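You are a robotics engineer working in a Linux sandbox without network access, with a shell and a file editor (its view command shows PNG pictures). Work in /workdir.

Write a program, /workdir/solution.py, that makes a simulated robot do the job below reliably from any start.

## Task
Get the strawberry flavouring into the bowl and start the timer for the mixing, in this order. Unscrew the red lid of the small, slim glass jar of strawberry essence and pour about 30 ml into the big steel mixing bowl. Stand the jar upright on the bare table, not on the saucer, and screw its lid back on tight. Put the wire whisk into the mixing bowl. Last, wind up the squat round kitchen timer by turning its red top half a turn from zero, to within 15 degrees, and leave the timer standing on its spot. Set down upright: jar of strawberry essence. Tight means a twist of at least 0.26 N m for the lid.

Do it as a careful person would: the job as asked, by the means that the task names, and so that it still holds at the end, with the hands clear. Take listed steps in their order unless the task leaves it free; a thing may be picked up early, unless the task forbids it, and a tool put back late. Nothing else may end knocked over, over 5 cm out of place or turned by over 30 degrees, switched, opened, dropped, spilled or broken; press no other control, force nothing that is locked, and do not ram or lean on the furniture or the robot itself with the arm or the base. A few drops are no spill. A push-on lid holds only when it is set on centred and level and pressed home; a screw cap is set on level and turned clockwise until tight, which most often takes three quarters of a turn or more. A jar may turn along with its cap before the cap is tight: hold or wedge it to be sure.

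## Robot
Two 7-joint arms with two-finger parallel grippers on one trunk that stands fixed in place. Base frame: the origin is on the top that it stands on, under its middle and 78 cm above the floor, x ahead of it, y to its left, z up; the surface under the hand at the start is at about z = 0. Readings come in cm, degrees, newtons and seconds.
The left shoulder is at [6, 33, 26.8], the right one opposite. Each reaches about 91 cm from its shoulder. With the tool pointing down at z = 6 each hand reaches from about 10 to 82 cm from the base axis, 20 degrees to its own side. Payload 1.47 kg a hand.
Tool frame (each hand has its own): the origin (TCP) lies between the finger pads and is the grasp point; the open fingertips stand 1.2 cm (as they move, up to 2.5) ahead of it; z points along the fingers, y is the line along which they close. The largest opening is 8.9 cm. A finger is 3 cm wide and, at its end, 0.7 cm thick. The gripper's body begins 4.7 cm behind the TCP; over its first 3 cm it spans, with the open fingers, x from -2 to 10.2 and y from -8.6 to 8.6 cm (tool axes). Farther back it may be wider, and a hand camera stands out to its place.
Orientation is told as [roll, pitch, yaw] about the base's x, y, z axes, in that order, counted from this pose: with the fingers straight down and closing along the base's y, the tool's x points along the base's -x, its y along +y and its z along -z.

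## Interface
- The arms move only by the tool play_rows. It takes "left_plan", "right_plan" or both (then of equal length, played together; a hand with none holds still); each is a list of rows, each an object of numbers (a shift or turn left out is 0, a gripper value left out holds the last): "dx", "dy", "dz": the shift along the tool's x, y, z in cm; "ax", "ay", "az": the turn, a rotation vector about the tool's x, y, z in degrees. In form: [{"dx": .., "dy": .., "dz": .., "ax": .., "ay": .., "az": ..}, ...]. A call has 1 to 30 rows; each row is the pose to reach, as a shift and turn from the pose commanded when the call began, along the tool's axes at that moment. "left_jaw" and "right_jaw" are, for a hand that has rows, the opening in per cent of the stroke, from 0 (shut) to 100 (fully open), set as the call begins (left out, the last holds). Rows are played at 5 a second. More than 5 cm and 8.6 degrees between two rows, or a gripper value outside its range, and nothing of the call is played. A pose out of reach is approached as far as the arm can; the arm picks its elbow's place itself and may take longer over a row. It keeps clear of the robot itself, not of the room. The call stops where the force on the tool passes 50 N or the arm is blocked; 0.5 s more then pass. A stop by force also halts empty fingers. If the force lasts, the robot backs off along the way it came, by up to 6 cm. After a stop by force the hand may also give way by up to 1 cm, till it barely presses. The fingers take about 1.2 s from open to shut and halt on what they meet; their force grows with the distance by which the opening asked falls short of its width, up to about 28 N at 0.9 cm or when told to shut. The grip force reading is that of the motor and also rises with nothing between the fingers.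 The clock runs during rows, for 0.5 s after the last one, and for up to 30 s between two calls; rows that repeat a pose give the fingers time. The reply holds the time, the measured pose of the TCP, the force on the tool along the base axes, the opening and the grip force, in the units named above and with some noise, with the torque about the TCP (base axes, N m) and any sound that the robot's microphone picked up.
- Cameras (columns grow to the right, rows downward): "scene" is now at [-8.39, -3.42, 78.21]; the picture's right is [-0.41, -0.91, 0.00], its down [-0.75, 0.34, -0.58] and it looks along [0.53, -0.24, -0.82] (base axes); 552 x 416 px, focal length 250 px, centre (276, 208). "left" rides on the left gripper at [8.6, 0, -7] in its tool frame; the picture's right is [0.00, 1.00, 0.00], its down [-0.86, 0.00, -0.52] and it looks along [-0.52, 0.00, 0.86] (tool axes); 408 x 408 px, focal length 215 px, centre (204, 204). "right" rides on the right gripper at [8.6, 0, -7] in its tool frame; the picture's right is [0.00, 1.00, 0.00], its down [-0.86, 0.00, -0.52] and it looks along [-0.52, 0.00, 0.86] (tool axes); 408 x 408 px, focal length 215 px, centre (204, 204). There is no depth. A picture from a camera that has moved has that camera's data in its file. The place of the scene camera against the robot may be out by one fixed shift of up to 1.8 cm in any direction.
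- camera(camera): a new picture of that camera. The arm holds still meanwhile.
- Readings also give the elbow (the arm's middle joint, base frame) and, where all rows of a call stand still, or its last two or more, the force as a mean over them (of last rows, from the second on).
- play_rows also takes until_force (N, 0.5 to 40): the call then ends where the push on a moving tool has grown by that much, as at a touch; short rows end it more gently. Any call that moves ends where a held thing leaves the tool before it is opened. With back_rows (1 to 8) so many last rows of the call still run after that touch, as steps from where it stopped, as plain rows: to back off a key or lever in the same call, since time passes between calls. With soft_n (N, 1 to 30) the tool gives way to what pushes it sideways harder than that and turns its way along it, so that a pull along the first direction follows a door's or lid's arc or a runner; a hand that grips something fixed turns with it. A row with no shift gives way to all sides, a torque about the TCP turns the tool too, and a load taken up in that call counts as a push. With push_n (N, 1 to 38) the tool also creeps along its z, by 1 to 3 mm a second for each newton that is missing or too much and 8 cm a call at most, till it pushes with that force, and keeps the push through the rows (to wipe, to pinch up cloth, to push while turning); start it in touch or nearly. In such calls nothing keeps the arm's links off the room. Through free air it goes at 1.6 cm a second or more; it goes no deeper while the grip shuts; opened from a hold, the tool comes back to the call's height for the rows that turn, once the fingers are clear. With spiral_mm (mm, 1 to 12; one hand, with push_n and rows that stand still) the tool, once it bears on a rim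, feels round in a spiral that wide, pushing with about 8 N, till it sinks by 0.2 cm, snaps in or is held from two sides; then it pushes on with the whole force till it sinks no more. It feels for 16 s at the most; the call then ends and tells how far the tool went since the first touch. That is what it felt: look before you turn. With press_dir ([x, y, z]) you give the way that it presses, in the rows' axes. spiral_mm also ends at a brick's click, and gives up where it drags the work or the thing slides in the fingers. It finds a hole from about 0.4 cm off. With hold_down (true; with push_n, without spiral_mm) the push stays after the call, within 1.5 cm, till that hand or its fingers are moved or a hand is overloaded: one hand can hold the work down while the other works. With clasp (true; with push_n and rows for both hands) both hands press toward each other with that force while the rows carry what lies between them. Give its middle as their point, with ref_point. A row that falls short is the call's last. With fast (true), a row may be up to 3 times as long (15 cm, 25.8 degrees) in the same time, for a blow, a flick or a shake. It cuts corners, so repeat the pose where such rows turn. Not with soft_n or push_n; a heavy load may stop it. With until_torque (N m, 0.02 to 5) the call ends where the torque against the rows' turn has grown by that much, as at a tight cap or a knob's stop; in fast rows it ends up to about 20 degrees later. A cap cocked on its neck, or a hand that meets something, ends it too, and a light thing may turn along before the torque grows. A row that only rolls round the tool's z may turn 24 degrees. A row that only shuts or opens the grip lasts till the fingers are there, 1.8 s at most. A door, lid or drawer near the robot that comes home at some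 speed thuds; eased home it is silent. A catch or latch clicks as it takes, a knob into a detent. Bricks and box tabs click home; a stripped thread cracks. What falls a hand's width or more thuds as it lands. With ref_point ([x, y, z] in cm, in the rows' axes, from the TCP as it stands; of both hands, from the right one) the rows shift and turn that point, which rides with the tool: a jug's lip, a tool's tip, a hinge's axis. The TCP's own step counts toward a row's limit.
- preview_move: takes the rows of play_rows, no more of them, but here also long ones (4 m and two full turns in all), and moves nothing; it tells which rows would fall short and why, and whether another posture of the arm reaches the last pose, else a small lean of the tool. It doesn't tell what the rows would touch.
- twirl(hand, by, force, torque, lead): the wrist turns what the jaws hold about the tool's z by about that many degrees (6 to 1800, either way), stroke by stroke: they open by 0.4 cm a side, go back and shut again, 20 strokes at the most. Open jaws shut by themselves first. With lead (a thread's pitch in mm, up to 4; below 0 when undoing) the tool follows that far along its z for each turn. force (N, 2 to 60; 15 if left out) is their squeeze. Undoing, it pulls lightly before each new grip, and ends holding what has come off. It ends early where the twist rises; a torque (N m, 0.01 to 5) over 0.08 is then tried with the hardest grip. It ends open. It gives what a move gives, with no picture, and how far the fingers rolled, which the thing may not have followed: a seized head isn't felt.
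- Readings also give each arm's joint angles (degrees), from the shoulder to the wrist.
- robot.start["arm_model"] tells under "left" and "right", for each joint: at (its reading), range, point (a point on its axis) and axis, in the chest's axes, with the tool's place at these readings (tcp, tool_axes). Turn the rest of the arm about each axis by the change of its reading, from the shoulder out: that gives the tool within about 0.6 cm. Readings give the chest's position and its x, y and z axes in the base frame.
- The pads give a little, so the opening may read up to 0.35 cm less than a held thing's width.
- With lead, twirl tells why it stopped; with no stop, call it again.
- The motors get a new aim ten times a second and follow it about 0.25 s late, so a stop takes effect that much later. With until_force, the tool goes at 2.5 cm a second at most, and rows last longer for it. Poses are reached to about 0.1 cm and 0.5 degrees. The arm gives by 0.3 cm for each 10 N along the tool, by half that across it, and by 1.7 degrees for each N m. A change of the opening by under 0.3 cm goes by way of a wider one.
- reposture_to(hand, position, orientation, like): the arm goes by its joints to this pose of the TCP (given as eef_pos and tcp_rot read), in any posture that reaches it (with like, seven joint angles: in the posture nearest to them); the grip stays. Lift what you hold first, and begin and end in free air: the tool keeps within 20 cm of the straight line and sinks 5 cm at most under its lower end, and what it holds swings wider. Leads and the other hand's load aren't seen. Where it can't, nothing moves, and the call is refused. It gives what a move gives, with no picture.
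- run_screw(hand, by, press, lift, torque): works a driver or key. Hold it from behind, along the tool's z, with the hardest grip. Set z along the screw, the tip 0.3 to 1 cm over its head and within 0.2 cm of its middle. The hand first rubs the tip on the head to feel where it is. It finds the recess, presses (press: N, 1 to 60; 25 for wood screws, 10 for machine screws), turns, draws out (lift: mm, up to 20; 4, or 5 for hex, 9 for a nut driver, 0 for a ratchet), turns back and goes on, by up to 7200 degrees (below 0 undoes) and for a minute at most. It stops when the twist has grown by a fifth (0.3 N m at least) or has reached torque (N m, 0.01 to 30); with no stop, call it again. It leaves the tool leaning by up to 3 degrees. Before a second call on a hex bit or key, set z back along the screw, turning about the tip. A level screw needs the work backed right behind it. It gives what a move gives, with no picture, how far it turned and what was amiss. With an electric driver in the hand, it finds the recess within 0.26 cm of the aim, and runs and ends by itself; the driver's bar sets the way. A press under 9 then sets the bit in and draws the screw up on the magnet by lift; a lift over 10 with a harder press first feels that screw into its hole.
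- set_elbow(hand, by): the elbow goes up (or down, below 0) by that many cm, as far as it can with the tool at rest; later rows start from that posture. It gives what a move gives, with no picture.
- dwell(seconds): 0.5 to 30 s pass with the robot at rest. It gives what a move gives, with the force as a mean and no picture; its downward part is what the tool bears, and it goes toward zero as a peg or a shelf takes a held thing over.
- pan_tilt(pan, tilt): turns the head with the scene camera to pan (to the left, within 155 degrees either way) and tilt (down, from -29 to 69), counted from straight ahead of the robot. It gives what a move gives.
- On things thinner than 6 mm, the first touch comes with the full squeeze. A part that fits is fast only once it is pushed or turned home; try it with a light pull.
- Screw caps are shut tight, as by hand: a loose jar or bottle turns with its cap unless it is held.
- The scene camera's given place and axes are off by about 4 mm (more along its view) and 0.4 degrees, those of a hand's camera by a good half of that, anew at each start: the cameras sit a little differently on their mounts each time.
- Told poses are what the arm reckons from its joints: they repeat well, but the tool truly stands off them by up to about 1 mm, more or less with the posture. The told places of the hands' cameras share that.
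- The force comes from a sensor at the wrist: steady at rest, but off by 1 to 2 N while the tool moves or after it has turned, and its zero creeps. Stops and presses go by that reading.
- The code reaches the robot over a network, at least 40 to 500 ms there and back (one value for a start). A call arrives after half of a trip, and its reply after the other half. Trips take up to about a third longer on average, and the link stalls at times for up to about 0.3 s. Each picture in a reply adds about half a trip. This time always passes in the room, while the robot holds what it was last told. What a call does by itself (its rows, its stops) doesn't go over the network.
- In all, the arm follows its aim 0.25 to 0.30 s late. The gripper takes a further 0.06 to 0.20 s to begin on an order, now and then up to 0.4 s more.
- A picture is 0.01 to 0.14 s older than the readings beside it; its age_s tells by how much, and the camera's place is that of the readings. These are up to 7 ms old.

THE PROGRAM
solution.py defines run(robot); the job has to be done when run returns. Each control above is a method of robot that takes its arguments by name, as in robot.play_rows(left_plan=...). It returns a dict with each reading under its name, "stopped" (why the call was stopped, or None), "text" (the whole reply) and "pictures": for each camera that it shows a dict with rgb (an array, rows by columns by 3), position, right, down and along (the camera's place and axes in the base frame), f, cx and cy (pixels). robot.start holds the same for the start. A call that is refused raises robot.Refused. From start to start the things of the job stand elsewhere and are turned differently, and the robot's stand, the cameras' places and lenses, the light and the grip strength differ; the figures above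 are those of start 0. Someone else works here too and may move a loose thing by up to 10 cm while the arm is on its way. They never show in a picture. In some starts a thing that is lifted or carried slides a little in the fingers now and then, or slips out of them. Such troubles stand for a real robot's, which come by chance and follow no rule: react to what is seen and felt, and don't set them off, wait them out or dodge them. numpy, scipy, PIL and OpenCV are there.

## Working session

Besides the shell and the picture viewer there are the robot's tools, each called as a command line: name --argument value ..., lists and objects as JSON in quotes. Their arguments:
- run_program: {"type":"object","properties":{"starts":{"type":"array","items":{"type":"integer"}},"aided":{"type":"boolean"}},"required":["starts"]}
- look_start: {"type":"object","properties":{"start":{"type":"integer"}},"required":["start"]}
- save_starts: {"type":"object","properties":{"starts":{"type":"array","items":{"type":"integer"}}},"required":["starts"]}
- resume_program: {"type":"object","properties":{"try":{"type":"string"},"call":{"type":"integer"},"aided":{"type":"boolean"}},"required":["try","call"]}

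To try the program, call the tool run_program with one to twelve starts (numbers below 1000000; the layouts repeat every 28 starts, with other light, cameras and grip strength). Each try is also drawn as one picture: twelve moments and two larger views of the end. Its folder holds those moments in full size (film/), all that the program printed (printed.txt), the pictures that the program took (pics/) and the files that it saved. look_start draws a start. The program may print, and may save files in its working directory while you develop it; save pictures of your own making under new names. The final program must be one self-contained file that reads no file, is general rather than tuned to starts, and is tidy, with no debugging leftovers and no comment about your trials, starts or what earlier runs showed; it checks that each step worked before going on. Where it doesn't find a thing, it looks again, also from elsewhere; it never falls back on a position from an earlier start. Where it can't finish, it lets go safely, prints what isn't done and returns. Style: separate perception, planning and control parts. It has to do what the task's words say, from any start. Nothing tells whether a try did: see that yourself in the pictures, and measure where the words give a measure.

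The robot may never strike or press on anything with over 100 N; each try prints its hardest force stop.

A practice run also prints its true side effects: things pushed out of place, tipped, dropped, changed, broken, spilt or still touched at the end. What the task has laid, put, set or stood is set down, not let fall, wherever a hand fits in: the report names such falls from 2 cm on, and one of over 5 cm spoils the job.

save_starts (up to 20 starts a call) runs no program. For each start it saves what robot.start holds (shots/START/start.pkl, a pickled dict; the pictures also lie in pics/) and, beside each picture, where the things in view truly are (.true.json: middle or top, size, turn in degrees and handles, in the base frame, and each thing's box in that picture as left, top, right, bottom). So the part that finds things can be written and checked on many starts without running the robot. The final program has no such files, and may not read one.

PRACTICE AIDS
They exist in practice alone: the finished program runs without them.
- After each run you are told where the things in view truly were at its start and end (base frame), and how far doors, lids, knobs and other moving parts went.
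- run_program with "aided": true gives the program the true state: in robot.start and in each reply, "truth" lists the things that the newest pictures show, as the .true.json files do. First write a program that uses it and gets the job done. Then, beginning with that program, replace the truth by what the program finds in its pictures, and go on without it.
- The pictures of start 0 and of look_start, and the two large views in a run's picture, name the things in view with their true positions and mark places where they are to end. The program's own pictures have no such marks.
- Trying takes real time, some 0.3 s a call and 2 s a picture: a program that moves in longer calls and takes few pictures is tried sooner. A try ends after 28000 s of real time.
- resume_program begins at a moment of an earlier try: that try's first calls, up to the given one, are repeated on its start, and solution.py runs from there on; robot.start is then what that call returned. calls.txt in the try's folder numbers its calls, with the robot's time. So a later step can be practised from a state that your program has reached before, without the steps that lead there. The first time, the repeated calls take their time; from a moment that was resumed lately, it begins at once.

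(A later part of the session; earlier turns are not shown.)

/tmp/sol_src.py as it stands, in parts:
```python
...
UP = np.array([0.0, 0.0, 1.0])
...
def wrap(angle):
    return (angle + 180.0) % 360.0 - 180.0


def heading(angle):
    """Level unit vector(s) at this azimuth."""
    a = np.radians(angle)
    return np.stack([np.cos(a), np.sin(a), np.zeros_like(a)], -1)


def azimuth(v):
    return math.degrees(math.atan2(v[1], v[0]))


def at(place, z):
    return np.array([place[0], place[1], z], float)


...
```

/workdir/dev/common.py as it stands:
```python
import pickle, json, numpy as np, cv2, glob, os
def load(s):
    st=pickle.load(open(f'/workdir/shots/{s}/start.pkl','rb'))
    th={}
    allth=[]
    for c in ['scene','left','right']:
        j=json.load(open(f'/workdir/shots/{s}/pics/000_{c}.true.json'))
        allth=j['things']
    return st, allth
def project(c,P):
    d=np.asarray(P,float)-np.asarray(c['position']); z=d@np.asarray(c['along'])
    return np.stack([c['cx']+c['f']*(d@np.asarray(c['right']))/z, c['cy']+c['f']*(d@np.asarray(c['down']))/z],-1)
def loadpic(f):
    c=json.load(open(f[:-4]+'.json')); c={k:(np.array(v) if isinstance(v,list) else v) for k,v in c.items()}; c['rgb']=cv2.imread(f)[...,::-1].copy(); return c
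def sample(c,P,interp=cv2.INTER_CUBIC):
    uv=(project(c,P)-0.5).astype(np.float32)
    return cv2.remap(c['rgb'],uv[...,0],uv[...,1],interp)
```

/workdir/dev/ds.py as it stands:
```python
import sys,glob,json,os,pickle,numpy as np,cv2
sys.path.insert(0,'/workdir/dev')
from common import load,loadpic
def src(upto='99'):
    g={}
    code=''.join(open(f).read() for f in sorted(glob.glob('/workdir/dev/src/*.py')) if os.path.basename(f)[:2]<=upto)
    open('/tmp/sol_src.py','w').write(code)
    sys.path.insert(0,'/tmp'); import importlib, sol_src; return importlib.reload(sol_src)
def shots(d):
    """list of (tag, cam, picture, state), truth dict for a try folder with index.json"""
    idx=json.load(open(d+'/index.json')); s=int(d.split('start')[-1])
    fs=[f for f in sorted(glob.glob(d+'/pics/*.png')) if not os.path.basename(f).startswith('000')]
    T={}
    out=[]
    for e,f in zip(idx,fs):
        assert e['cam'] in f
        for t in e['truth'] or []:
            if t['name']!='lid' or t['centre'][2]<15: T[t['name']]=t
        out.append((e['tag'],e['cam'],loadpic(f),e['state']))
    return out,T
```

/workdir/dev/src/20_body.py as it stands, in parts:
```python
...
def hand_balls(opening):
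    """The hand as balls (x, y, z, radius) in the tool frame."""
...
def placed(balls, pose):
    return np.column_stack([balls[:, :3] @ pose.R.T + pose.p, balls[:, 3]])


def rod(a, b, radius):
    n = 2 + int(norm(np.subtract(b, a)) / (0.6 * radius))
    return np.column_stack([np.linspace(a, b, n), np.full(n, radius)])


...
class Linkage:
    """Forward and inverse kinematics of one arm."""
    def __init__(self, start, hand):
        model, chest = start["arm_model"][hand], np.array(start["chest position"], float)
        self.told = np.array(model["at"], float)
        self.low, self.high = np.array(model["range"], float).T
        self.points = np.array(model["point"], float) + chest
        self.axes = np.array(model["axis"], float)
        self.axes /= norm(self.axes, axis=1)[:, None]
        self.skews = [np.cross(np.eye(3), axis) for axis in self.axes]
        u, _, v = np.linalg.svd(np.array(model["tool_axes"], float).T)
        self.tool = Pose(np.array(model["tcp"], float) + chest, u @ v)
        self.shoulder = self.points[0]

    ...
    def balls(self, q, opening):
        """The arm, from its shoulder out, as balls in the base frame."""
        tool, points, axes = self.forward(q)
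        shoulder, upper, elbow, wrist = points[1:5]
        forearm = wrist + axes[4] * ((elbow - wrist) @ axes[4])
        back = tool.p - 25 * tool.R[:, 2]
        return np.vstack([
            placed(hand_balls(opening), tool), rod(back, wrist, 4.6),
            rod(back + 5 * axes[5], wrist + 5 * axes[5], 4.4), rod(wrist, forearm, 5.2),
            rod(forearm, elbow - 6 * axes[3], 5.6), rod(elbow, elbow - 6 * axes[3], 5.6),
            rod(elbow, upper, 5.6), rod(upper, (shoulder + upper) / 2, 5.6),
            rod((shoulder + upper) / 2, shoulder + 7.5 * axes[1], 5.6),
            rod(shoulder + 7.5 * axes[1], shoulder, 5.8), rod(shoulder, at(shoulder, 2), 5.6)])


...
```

View /tmp/m.png

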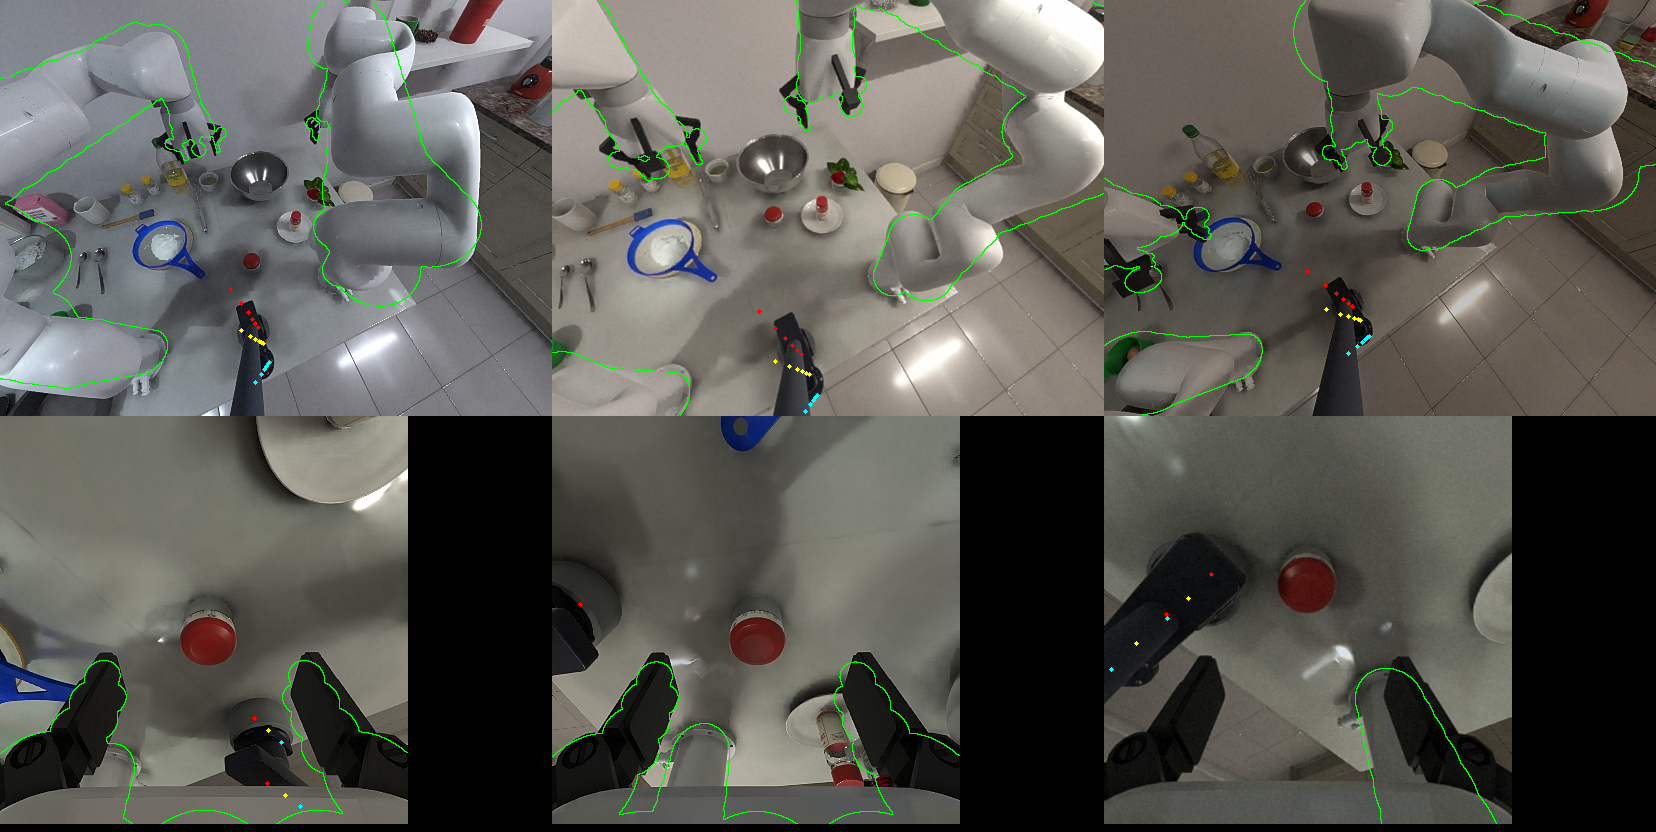

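```bash
cd /workdir; python - <<'E'
s=open('dev/src/20_body.py').read()
a=s.index('        back = tool.p - 25')
s=s[:a]+'''        back, halfway = tool.p - 25 * tool.R[:, 2], 0.45 * (upper - shoulder)
        hump, knee = shoulder + 7 * axes[1], elbow - 7 * axes[3]
        return np.vstack([
            placed(hand_balls(opening), tool), rod(back, wrist, 4.6),
            rod(back - 3 * axes[5], wrist - 5 * axes[5], 4.2), rod(wrist, forearm, 5.0),
            rod(forearm, knee, 5.2), rod(knee, elbow, 5.2), rod(upper, shoulder + halfway, 5.4),
            rod(hump + halfway, hump, 5.0), rod(hump, shoulder, 5.6), rod(shoulder, at(shoulder, 2), 5.6)])


def trunk_balls():
    """The stand of the head: foot, clamp and pole."""
    return np.vstack([rod([0, 0, 0], [0, 0, 2], 5.5), rod([1, 0, 10], [-8, 0, 10], 3.3),
                      rod([-5, 0, 12], [-11, 0, 70], 2.8)])


'''
open('dev/src/20_body.py','w').write(s)
E
cat > dev/src/05_things.py <<'E'
# ---------------------------------------------------------------- the things (cm, degrees, N m)

JAR_RADIUS, JAR_HEIGHT, MOUTH_RADIUS = 2.15, 10.0, 1.6
LID_RADIUS, LID_HEIGHT, CAPPED_HEIGHT = 1.95, 1.8, 10.4
LID_RINGS = ((0.0, 1.75), (-0.2, 1.95), (-1.8, 1.95))     # (height from the top, radius)
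THREAD_PITCH = 0.3
SAUCER_RADIUS, SAUCER_FLOOR, SAUCER_RIM = 7.5, 0.6, 2.0
BOWL_RADIUS, BOWL_HEIGHT, BOWL_FLOOR = 12.9, 12.5, 0.7
TIMER_RADIUS, TIMER_HEIGHT = 3.1, 5.9
TIMER_RINGS = ((0.0, 2.0), (-0.4, 2.75), (-1.0, 3.1))
WHISK_HANDLE, HANDLE_RADIUS, HANDLE_HEIGHT = 11.2, 1.1, 1.4
WHISK_TIP, HEAD_RADIUS = 22.4, 2.75                       # the tip is counted from the handle's middle

E
cat > dev/src/30_view.py <<'E'
# ---------------------------------------------------------------- perception

TABLE = (0.0, 90.0, -50.0, 46.0)      # x and y limits of the part that is looked at


class View:
    """A picture with its camera, and which of its pixels the robot does not cover."""

    def __init__(self, picture, robot_balls):
        self.rgb = np.asarray(picture["rgb"], np.float32)
        self.eye = np.array(picture["position"], float)
        self.axes = np.array([picture["right"], picture["down"], picture["along"]], float)
        self.f, self.centre = float(picture["f"]), np.array([picture["cx"], picture["cy"]], float) - 0.5
        height, width = self.rgb.shape[:2]
        v, u = np.mgrid[:height:2, :width:2]
        rays = np.stack([u - self.centre[0], v - self.centre[1], np.full(u.shape, self.f)], -1) @ self.axes
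        self.rays = (rays / norm(rays, axis=-1, keepdims=True)).astype(np.float32)
        self.open = ~self.covered(robot_balls + [0, 0, 0, 0.35])
        top = self.rgb[self.open] if self.open.any() else self.rgb.reshape(-1, 3)
        self.rgb /= np.maximum(np.median(top, axis=0), 1.0)
        smooth = cv2.GaussianBlur(self.rgb, (0, 0), 0.7)
        self.red = self.rgb[..., 0] - self.rgb[..., 1:].max(axis=-1)
        self.redness = (smooth[..., 0] - smooth[..., 1:].max(axis=-1)) / (smooth.sum(axis=-1) + 0.15)
        self.colour = np.ptp(smooth, axis=-1) / (smooth.sum(axis=-1) + 0.3)
        self.shade = np.log(smooth.mean(axis=-1) + 0.15)

    def covered(self, balls):
        """The pixels that these balls cover."""
        mask = np.zeros(self.rays.shape[:2], bool)
        for *middle, radius in balls:
            line = (middle - self.eye).astype(np.float32)
            if norm(line) > radius + 2.0:
                mask |= self.rays @ line > math.sqrt(line @ line - radius ** 2)
        return mask.repeat(2, 0).repeat(2, 1)[:self.rgb.shape[0], :self.rgb.shape[1]]

    def pixels(self, points):
        local = (np.asarray(points, float) - self.eye) @ self.axes.T
        return self.centre + self.f * local[..., :2] / np.maximum(local[..., 2:], 1e-3)

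    def read(self, image, pixels):
        """Values of an image at a 2D array of pixels, zero outside it."""
        pixels = np.clip(pixels, -10, 5000).astype(np.float32)
        return cv2.remap(image.astype(np.float32), pixels[..., 0], pixels[..., 1], cv2.INTER_LINEAR)

    def flat(self, image, points):
        """An image laid on a 2D array of points, and where it is valid there."""
        pixels = self.pixels(points)
        return self.read(image, pixels), self.read(self.open, pixels) > 0.99


def sheet(limits, z, cell):
    """A level grid of points."""
    x, y = np.meshgrid(np.arange(limits[0], limits[1], cell), np.arange(limits[2], limits[3], cell),
                       indexing="ij")
    return np.stack([x, y, np.full(x.shape, z)], -1)


def around(place, reach):
    return TABLE if place is None else (place[0] - reach, place[0] + reach, place[1] - reach, place[1] + reach)


def stencil(reach, cell):
    n = int(reach / cell) + 1
    return np.mgrid[-n:n + 1, -n:n + 1] * cell


def sweep(image, kernel):
    return cv2.filter2D(image.astype(np.float32), -1, kernel.astype(np.float32), borderType=cv2.BORDER_CONSTANT)


def peak(score, points):
    index = np.unravel_index(np.argmax(score), score.shape)
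    return points[index], float(score[index])


def edge_lines(view, points, cell):
    """Edge directions on a level grid as doubled angles (cos, sin), and where they are valid."""
    shade, valid = view.flat(view.shade, points)
    valid = ndimage.binary_erosion(valid, iterations=2)
    gx, gy = np.gradient(cv2.GaussianBlur(shade, (0, 0), 0.6), cell)
    weight = valid / (gx ** 2 + gy ** 2 + 0.08 ** 2)
    return (gx ** 2 - gy ** 2) * weight, 2 * gx * gy * weight, valid


def find_red_top(views, height, radius, near=None, reach=14.0, avoid=()):
    """The place of a round red top of this radius at this height, or None."""
    cell = 0.25
    points = sheet(around(near, reach), height, cell)
    r = np.hypot(*stencil(radius + 1.8, cell))
    disc, ring = r < 0.9 * radius, (r > radius + 0.4) & (r < radius + 1.5)
    total, seen = 0.0, 0.0
    for view in views:
        red, valid = view.flat(np.clip((view.redness - 0.1) / 0.1, 0, 1), points)
        gaudy, _ = view.flat(np.clip((view.colour - 0.1) / 0.1, 0, 1), points)
        total += sweep(red * valid, disc) / disc.sum() - sweep(gaudy * valid, ring) / ring.sum()
        seen += sweep(valid, disc) / disc.sum()
    score = total / np.maximum(seen + 0.2, 1.0)
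    for place, distance in avoid:
        score[norm(points[..., :2] - place[:2], axis=-1) < distance] = 0
    place, best = peak(score, points)
    return (place, best) if best > 0.0 else None


def fit_red_top(view, top, rings):
    """The middle of a round red top, from its outline on the side away from the table, or None."""
    circle = heading(np.arange(0, 360, 5.0))
    shape = np.vstack([circle * radius + UP * z for z, radius in rings])
    top = np.array(top, float)
    for span in (1.2, 0.5, 0.35):
        middle, scale = view.pixels(top), view.f / ((top - view.eye) @ view.axes[2])
        upward = azimuth(view.pixels(top + UP) - middle)
        normals = heading(upward + np.linspace(-105, 105, 43))[:, :2]
        outline = view.pixels(top + shape)
        contacts = np.argmax(normals @ outline.T, axis=1)
        steps = np.linspace(-span, span, 41) * scale
        probes = outline[contacts][:, None] + steps[None, :, None] * normals[:, None]
        profile = view.read(view.red, probes)
        inside, outside = profile[:, :8].max(axis=1), profile[:, -3:].mean(axis=1)
        level = (inside + outside) / 2
        last = np.clip(40 - np.argmax(profile[:, ::-1] > level[:, None], axis=1), 0, 39)
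        a, b = (profile[np.arange(len(last)), last + k] for k in (0, 1))
        offsets = steps[last] + (steps[1] - steps[0]) * (a - level) / np.maximum(a - b, 1e-6)
        good = (inside > 0.15) & (outside < 0.4 * inside) & (view.read(view.open, probes).min(axis=1) > 0.99)
        if good.sum() < 20:
            return None
        slopes = [np.sum((view.pixels(top + shape[contacts] + 0.01 * axis) - outline[contacts]) * normals, axis=1)
                  for axis in np.eye(3)[:2]]
        A = np.column_stack([100 * slopes[0], 100 * slopes[1], np.full(len(normals), scale)])[good]
        fit = optimize.least_squares(lambda x: A @ x - offsets[good], np.zeros(3), loss="cauchy", f_scale=0.5)
        top[:2] += fit.x[:2]
    return top, fit.x[2], np.median(np.abs(fit.fun)) / scale


def find_bowl(views, near=None):
    """The middle of the bowl's rim, or None."""
    cell = 0.4
    points = sheet(around(near, 28.0), BOWL_HEIGHT, cell)
    x, y = stencil(BOWL_RADIUS + 1, cell)
    ring = np.exp(-0.5 * ((np.hypot(x, y) - BOWL_RADIUS + 0.2) / 0.35) ** 2)
    ring /= ring.sum()
    double = 2 * np.arctan2(y, x)
    total, seen = 0.0, 0.0
    for view in views:
        cos, sin, valid = edge_lines(view, points, cell)
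        total += sweep(cos, ring * np.cos(double)) + sweep(sin, ring * np.sin(double))
        seen += sweep(valid, ring)
    score = total / (seen + 0.35)
    place, best = peak(score, points)
    second = np.where(norm(points - place, axis=-1) > 3, score, 0).max()
    return place, best, second


def find_whisk(views, near=None):
    """The middle of the whisk's handle and the bearing of its head, or None."""
    cell = 0.25
    points = sheet(around(near, 34.0), HANDLE_HEIGHT, cell)
    cos = sin = gaudy = seen = 0.0
    for view in views:
        c, s, valid = edge_lines(view, points, cell)
        colour, _ = view.flat(np.clip((view.colour - 0.05) / 0.08, 0, 1), points)
        cos, sin, gaudy, seen = cos + c, sin + s, gaudy + colour * valid, seen + valid
    cos, sin, gaudy = (layer / np.maximum(seen, 1) for layer in (cos, sin, gaudy))
    x, y = stencil(WHISK_TIP + 1, cell)

    def match(bearing):
        a = math.radians(bearing)
        along, aside = x * math.cos(a) + y * math.sin(a), np.abs(y * math.cos(a) - x * math.sin(a))
        by_handle = np.abs(along) < WHISK_HANDLE / 2
        handle = by_handle & (aside < HANDLE_RADIUS + 0.2)
        flanks = by_handle & (aside > HANDLE_RADIUS + 0.8) & (aside < HANDLE_RADIUS + 2.3)
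        behind = (along < -WHISK_HANDLE / 2 - 1.2) & (along > -WHISK_HANDLE / 2 - 5) & (aside < 1.5)
        wires = (along > WHISK_HANDLE / 2) & (along < WHISK_TIP - 3) & (aside < 0.4 + (along - 5) * 0.16)
        lines = handle / handle.sum() + 0.7 * wires / wires.sum() - 0.8 * flanks / flanks.sum() - 0.6 * behind / behind.sum()
        score = (-math.cos(2 * a) * sweep(cos, lines) - math.sin(2 * a) * sweep(sin, lines)
                 - sweep(gaudy, handle / handle.sum() + wires / wires.sum()))
        return *peak(score, points), bearing

    allm = [match(b) for b in range(0, 360, 6)]
    _, _, rough = max(allm, key=lambda m: m[1])
    place, best, bearing = max((match(rough + b) for b in range(-4, 5)), key=lambda m: m[1])
    second = max(m[1] for m in allm if abs(wrap(m[2]-bearing))>30)
    return place, wrap(bearing), best, second


E
cat > dev/t_find.py <<'E'
import sys,time; sys.path.insert(0,'/workdir/dev')
from ds import *
S=src('49'); np.set_printoptions(precision=2,suppress=True,linewidth=200)
def mk(pic,state,L): return S.View(pic,np.vstack([L[h].balls(np.array(state[h+'_joint angles']),state[h+'_gripper_width']) for h in L]))
def err(a,t): return np.round(np.asarray(a)[:2]-np.array(t[:2]),2)
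st0,_=load(0); L={h:S.Linkage(st0,h) for h in S.HANDS}
if __name__=='__main__':
  for d in sorted(glob.glob('/workdir/runs/011_*')):
    sh,T=shots(d); t0=time.time(); V={(t,c):mk(p,s,L) for t,c,p,s in sh}; t1=time.time()
    sv=[V[k] for k in V if k[0] in 'AB']
    tm,s1=S.find_red_top(sv,5.3,3.0); jar,s2=S.find_red_top(sv,11,1.95,avoid=[(tm,6)]); _,s3=S.find_red_top(sv,11,1.95,avoid=[(tm,6),(jar,4)]) or (0,0);_,s4=S.find_red_top(sv,5.3,3.0,avoid=[(tm,4)]) or (0,0); t2=time.time()
    b,s5,s6=S.find_bowl(sv); t3=time.time(); w,a,s7,s8=S.find_whisk(sv); t4=time.time()
    print(d[-2:],'timer',err(tm,T['dial']['centre']),'%.2f/%.2f'%(s1,s4),'jar',err(jar,T['lid']['centre']),'%.2f/%.2f'%(s2,s3),'bowl',err(b,T['steel mixing bowl']['centre']),'%.2f/%.2f'%(s5,s6),'whisk',err(w,T['whisk']['handles'][0]),a,'%.2f/%.2f'%(s7,s8),np.diff([t0,t1,t2,t3,t4]).round(1))
E
python dev/t_find.py
```

```text
40 timer [ 0.2 -0.1] 0.94/0.48 jar [0.   0.15] 0.75/0.20 bowl [ 0.3 -0. ] 0.57/0.23 whisk [14.25 17.4 ] -5.0 0.76/0.75 [0.7 0.7 0.1 1.4]
41 timer [0.1  0.15] 0.93/0.46 jar [-0.25  0.25] 0.64/0.51 bowl [ 0. -0.] 0.55/0.25 whisk [-42.4   22.75] -80.0 0.83/0.79 [0.7 0.6 0.1 1.5]
42 timer [-0.15  0.25] 0.90/0.53 jar [0.  0.4] 0.70/0.14 bowl [0.  0.3] 0.58/0.24 whisk [ 1.5  -9.35] -102.0 0.80/0.68 [0.7 0.6 0.1 1.3]
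43 timer [-0.1  0.2] 0.84/0.51 jar [0.25 0.6 ] 0.54/0.21 bowl [0.2 0.2] 0.49/0.22 whisk [-34.25  27.25] -50.0 0.77/0.67 [0.6 0.6 0.1 1.3]
44 timer [ 0.1 -0.3] 0.84/0.49 jar [ 0.   -0.15] 0.65/0.18 bowl [ 0.4 -0.2] 0.54/0.22 whisk [-33.75  26.1 ] -57.0 0.77/0.71 [0.7 0.6 0.1 1.3]
45 timer [-0.15  0.  ] 0.95/0.53 jar [-0.3  0. ] 0.73/0.21 bowl [ 0.5 -0.3] 0.57/0.26 whisk [20.7  -2.75] 176.0 0.84/0.71 [0.6 0.6 0.1 1.4]
47 timer [-0.35  0.2 ] 0.82/0.55 jar [-39.3  -60.75] 0.64/0.18 bowl [ 0.3 -0.2] 0.52/0.21 whisk [ 16.05 -29.25] 8.0 0.84/0.80 [0.5 0.6 0.1 1.6]
48 timer [-0.2  0.1] 0.86/0.57 jar [-41.75 -52.7 ] 0.53/0.36 bowl [0.  0.3] 0.49/0.23 whisk [23.   -2.45] 174.0 0.75/0.75 [0.7 0.7 0.1 1.6]
51 timer [0.15 0.25] 0.90/0.53 jar [0.  0.5] 0.57/0.34 bowl [0.1 0.5] 0.58/0.27 whisk [ 29.35 -43.  ] 24.0 0.67/0.64 [0.6 0.6 0.1 1.5]
52 timer [0.05 0.2 ] 0.87/0.58 jar [-0.1   0.25] 0.71/0.20 bowl [ 5.  -1.2] 0.52/0.23 whisk [ 27.9  -17.75] -146.0 0.77/0.70 [0.8 0.6 0.1 1.5]
```

```bash
cd /workdir; sed -i "s/if t\['name'\]!='lid' or t\['centre'\]\[2\]<15: T/if t['name']!='lid' or abs(t['centre'][2]-10.1)<.3 and t['size'][0]>3.8 and t['centre'][1]<5: T/" dev/ds.py; cat > /tmp/a.py <<'E'
import sys; sys.path.insert(0,'/workdir/dev')
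from t_find import *
rows=[]
for d in ('011_start41','011_start47'):
    sh,T=shots('/workdir/runs/'+d); V={(t,c):mk(p,s,L) for t,c,p,s in sh}
    pts=S.sheet(S.TABLE,1.4,0.25); ims=[]; G=[]
    for k in [('A','left'),('A','right'),('A','scene'),('B','left'),('B','right')]:
        v=V[k]; im,val=v.flat(v.rgb,pts); im=np.clip(im*120,0,255)*val[...,None]; 
        if k[0]=='B' or k==('A','left'): ims.append(im[...,::-1])
        sh_,val=v.flat(v.shade,pts); val=S.ndimage.binary_erosion(val,iterations=2); g=np.hypot(*np.gradient(sh_,0.25)); G.append(np.where(val,g,np.nan))
    m=np.nan_to_num(np.nanmedian(G,axis=0)); ims.append(np.repeat(np.clip(m*600,0,255)[...,None],3,-1))
    rows.append(np.hstack([i[::-1,::-1] for i in ims]))
cv2.imwrite('/tmp/m.png',np.vstack(rows).astype(np.uint8))
E
rm /tmp/m.png; python /tmp/a.py 2>&1 | grep -v Warn
```

```text
  m=np.nan_to_num(np.nanmedian(G,axis=0)); ims.append(np.repeat(np.clip(m*600,0,255)[...,None],3,-1))
```

View /tmp/m.png

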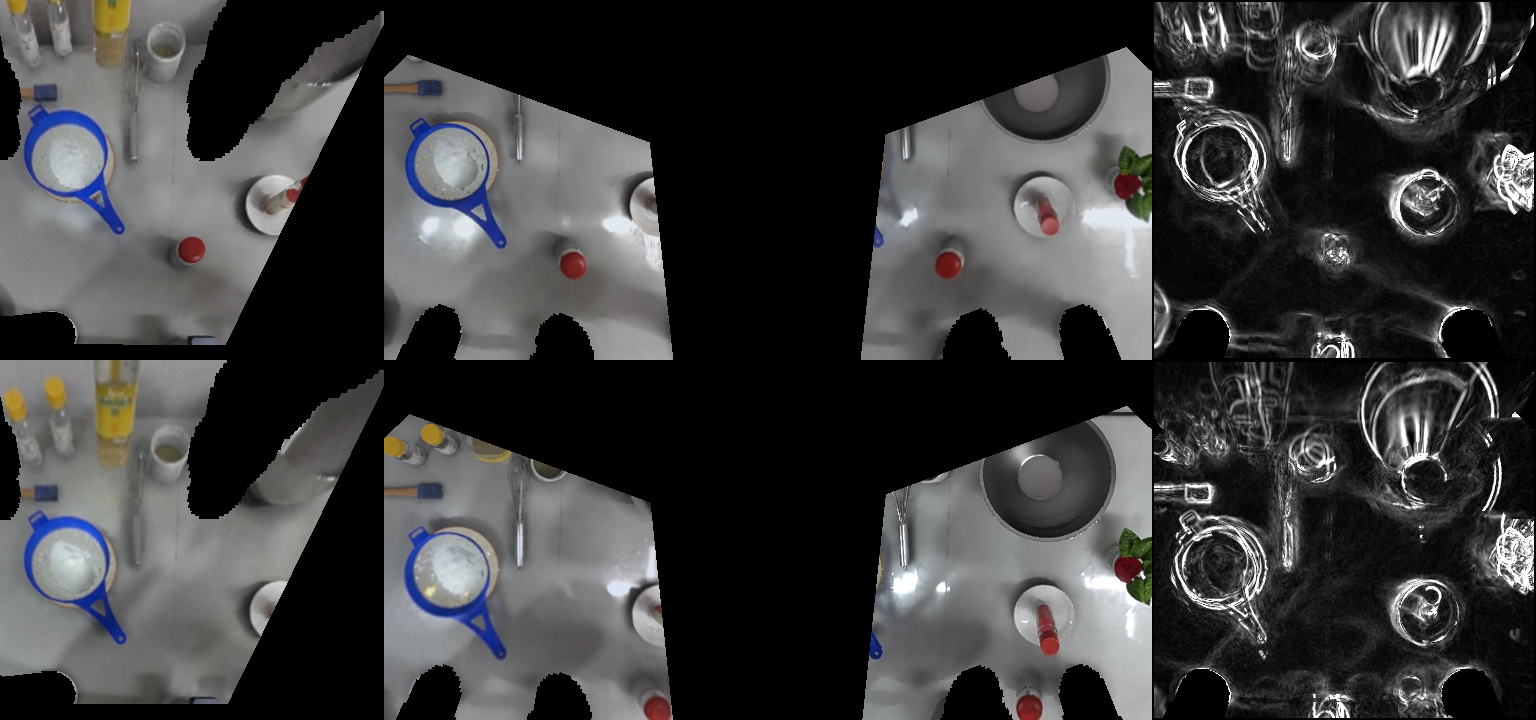

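```bash
cd /workdir; python - <<'E'
s=open('dev/src/30_view.py').read()
s=s.replace('''def edge_lines(view, points, cell):
    """Edge directions on a level grid as doubled angles (cos, sin), and where they are valid."""''','''def edge_lines(view, points, cell, faint):
    """Edge directions on a level grid as doubled angles (cos, sin), and where they are valid."""''').replace("gy ** 2 + 0.08 ** 2","gy ** 2 + faint ** 2").replace("edge_lines(view, points, cell)\n        total","edge_lines(view, points, cell, 0.08)\n        total")
a=s.index('def find_whisk')
s=s[:a]+'''def find_whisk(views, near=None):
    """The middle of the whisk's handle and the bearing of its head, or None."""
    cell = 0.25
    points = sheet(around(near, 34.0), HANDLE_HEIGHT, cell)
    layers, seen = 0.0, 0.0
    for view in views:
        cos, sin, valid = edge_lines(view, points, cell, 0.16)
        gaudy, _ = view.flat(np.clip((view.colour - 0.06) / 0.08, 0, 1), points)
        layers, seen = layers + np.array([cos, sin, np.hypot(cos, sin), gaudy * valid]), seen + valid
    cos, sin, busy, gaudy = layers / (seen + 0.3)
    busy[seen == 0] = 0.3
    x, y = stencil(WHISK_TIP, cell)

    def match(bearing):
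        a, half = math.radians(bearing), WHISK_HANDLE / 2
        along, aside = x * math.cos(a) + y * math.sin(a), y * math.cos(a) - x * math.sin(a)
        lengthwise = -math.cos(2 * a) * cos - math.sin(2 * a) * sin

        def mean(layer, first, last, inner, outer):
            patch = (along > first) & (along < last) & (aside > inner) & (aside < outer)
            return sweep(layer, patch / patch.sum())

        handle = np.minimum.reduce([mean(lengthwise, *span, *side) for span in ((-half, 0), (0, half))
                                    for side in ((-1.3, -0.1), (0.1, 1.3))])
        wires = mean(lengthwise, half + 2, half + 10, -1.2, 1.2)
        nearby = (mean(busy, -half, half + 3, 2.0, 3.4) + mean(busy, -half, half + 3, -3.4, -2.0)
                  + mean(busy, -half - 5, -half - 1.5, -1.5, 1.5))
        score = handle + np.minimum(wires, handle) - 0.5 * nearby - 2 * mean(gaudy, -half, half + 8, -1.2, 1.2)
        return *peak(score, points), bearing

    allm = [match(b) for b in range(0, 360, 8)]
    _, _, rough = max(allm, key=lambda m: m[1])
    place, best, bearing = max((match(rough + b) for b in range(-5, 6)), key=lambda m: m[1])
    second = max(m[1] for m in allm if abs(wrap(m[2]-bearing))>30)
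    return place, wrap(bearing), best, second


'''
open('dev/src/30_view.py','w').write(s)
E
python dev/t_find.py; cat > /tmp/a.py <<'E'
import sys; sys.path.insert(0,'/workdir/dev')
from t_find import *
for d in sorted(glob.glob('/workdir/runs/011_*')):
    sh,T=shots(d); V={(t,c):mk(p,s,L) for t,c,p,s in sh}; h=T['whisk']['handles'][0]; o=[]
    for k in ('whisk1','whisk2'):
        w,a,s7,s8=S.find_whisk([V[k,'left']],near=h); o+=[err(w,h),a,'%.2f/%.2f'%(s7,s8)]
    lid=np.array(T['lid']['centre'])+[0,0,.9]
    for k in ('jar1','jar2','jar3'):
        r=S.fit_red_top(V[k,'right'],lid+[.4,-.3,0],S.LID_RINGS); o+=[(err(r[0],lid).tolist(),round(r[1],2).item(),round(r[2],3).item()) if r else None]
    print(d[-2:],*o)
    tm=np.array(T['dial']['centre']); tm[2]=5.9; o=[]
    for k in V:
        if k[0].startswith('timer'):
            r=S.fit_red_top(V[k],tm+[.4,-.3,0],S.TIMER_RINGS); o+=[(err(r[0],tm).tolist(),round(r[1],2).item(),round(r[2],3).item()) if r else None]
    print('    timer',*o)
E
python /tmp/a.py
```

```text
40 timer [ 0.2 -0.1] 0.94/0.48 jar [0.   0.15] 0.75/0.20 bowl [ 0.3 -0. ] 0.57/0.23 whisk [-1.75 36.9 ] 176.0 0.34/0.25 [0.7 0.7 0.1 3.4]
41 timer [0.1  0.15] 0.93/0.46 jar [-0.25  0.25] 0.64/0.51 bowl [ 0. -0.] 0.55/0.25 whisk [ 28.1  -49.25] 167.0 0.33/0.24 [0.8 0.6 0.1 3.4]
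42 timer [-0.15  0.25] 0.90/0.53 jar [0.  0.4] 0.70/0.14 bowl [0.  0.3] 0.58/0.24 whisk [0.25 0.4 ] 5.0 0.23/0.16 [0.7 0.6 0.1 3.3]
43 timer [-0.1  0.2] 0.84/0.51 jar [0.25 0.6 ] 0.54/0.21 bowl [0.2 0.2] 0.49/0.22 whisk [ 0.5  -1.25] 2.0 0.24/0.21 [0.7 0.6 0.1 3.1]
44 timer [ 0.1 -0.3] 0.84/0.49 jar [ 0.   -0.15] 0.65/0.18 bowl [ 0.4 -0.2] 0.54/0.22 whisk [ 0.5  -1.65] 10.0 0.28/0.23 [0.6 0.6 0.1 3.3]
45 timer [-0.15  0.  ] 0.95/0.53 jar [-0.3  0. ] 0.73/0.21 bowl [ 0.5 -0.3] 0.57/0.26 whisk [ 36.45 -45.5 ] -178.0 0.35/0.29 [0.6 0.6 0.1 3.4]
47 timer [-0.35  0.2 ] 0.82/0.55 jar [-0.3   0.25] 0.64/0.18 bowl [ 0.3 -0.2] 0.52/0.21 whisk [-0.2 -0.5] -2.0 0.33/0.27 [0.5 0.6 0.1 3.5]
48 timer [-0.2  0.1] 0.86/0.57 jar [-0.25  0.3 ] 0.53/0.36 bowl [0.  0.3] 0.49/0.23 whisk [-0.25 -1.7 ] 2.0 0.35/0.28 [0.7 0.6 0.1 3.5]
51 timer [0.15 0.25] 0.90/0.53 jar [0.  0.5] 0.57/0.34 bowl [0.1 0.5] 0.58/0.27 whisk [ 28.35 -43.25] 23.0 0.32/0.27 [0.6 0.6 0.1 3.5]
52 timer [0.05 0.2 ] 0.87/0.58 jar [-0.1   0.25] 0.71/0.20 bowl [ 5.  -1.2] 0.52/0.23 whisk [ 0.15 -0.5 ] -1.0 0.30/0.28 [0.7 0.6 0.1 3.2]
40 [ 1.5  -1.25] -1.0 0.38/0.21 [-0.5  -0.25] 4.0 0.37/0.16 ([0.09, -0.12], -0.15, 0.008) ([0.13, 0.07], -0.14, 0.005) ([0.12, 0.01], -0.16, 0.009)
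    timer ([0.36, 0.05], -0.07, 0.01) ([-0.09, -0.34], -0.1, 0.012) ([-0.19, 0.27], -0.06, 0.008)
41 [ 0.25 -1.25] 2.0 0.42/0.27 [ 0.5  -0.25] -1.0 0.54/0.20 ([0.18, -0.06], -0.16, 0.003) ([0.04, 0.23], -0.15, 0.003) ([-0.0, 0.11], -0.17, 0.006)
    timer ([0.23, 0.28], -0.08, 0.01) ([0.06, -0.25], -0.09, 0.011) ([-0.36, 0.23], -0.08, 0.011)
42 [ 0.75 -1.25] 2.0 0.32/0.27 [ 0.25 -0.5 ] -4.0 0.41/0.11 ([-0.03, -0.23], -0.12, 0.004) ([0.21, 0.03], -0.11, 0.006) ([0.17, 0.04], -0.12, 0.009)
    timer ([0.5, -0.03], -0.05, 0.01) ([-0.32, -0.39], -0.07, 0.011) ([-0.24, 0.51], -0.05, 0.013)
43 [ 0.75 -1.  ] 1.0 0.46/0.22 [ 0.5  -1.25] -2.0 0.43/0.21 ([0.02, 0.51], -0.11, 0.004) ([-0.62, 0.09], -0.09, 0.004) ([-0.41, 0.08], -0.06, 0.007)
    timer ([-0.34, 0.17], 0.0, 0.013) ([0.24, 0.11], -0.03, 0.016) ([-0.15, -0.28], -0.01, 0.016)
44 [ 0.5 -1. ] 1.0 0.42/0.13 [ 0.25 -0.75] -8.0 0.44/0.18 ([0.21, -0.0], -0.11, 0.007) ([-0.02, 0.12], -0.11, 0.007) ([0.05, 0.13], -0.1, 0.008)
    timer ([0.34, 0.13], -0.03, 0.016) ([-0.04, -0.42], -0.06, 0.018) ([-0.26, 0.19], -0.06, 0.019)
45 [ 1.   -1.25] -1.0 0.45/0.18 [ 0.25 -1.25] 2.0 0.47/0.27 ([-0.03, 0.04], -0.13, 0.006) ([-0.1, -0.13], -0.1, 0.007) ([0.03, -0.11], -0.08, 0.006)
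    timer ([0.12, 0.0], -0.01, 0.013) ([-0.07, -0.06], -0.05, 0.011) ([-0.1, 0.16], -0.05, 0.016)
47 [ 0.75 -1.5 ] 2.0 0.45/0.17 [ 0.5  -1.25] 2.0 0.53/0.16 ([-0.02, -0.21], -0.12, 0.005) ([0.1, -0.01], -0.1, 0.009) ([0.2, 0.04], -0.08, 0.008)
    timer
48 [ 1.25 -1.25] -1.0 0.42/0.10 [ 0.75 -1.5 ] -1.0 0.48/0.25 ([0.03, 0.03], -0.13, 0.006) ([-0.15, -0.01], -0.12, 0.004) ([-0.09, -0.01], -0.11, 0.008)
    timer ([0.15, 0.06], -0.05, 0.01) ([-0.05, -0.23], -0.06, 0.008) ([-0.22, 0.07], -0.06, 0.01)
51 [ 0.75 -1.25] -1.0 0.48/0.20 [ 0.5 -1.5] -1.0 0.46/0.31 ([0.03, 0.18], -0.14, 0.004) ([-0.09, 0.12], -0.13, 0.011) ([-0.04, 0.11], -0.12, 0.008)
    timer ([0.03, 0.29], -0.05, 0.014)
52 [ 0.25 -1.  ] 0.0 0.38/0.09 [ 1.5  -1.25] 2.0 0.50/0.26 ([0.26, -0.09], -0.12, 0.009) ([0.04, 0.26], -0.1, 0.006) ([0.2, 0.29], -0.07, 0.009)
    timer ([0.49, 0.11], -0.01, 0.015) ([-0.18, -0.53], -0.05, 0.008) ([-0.34, 0.34], 0.02, 0.011)
```

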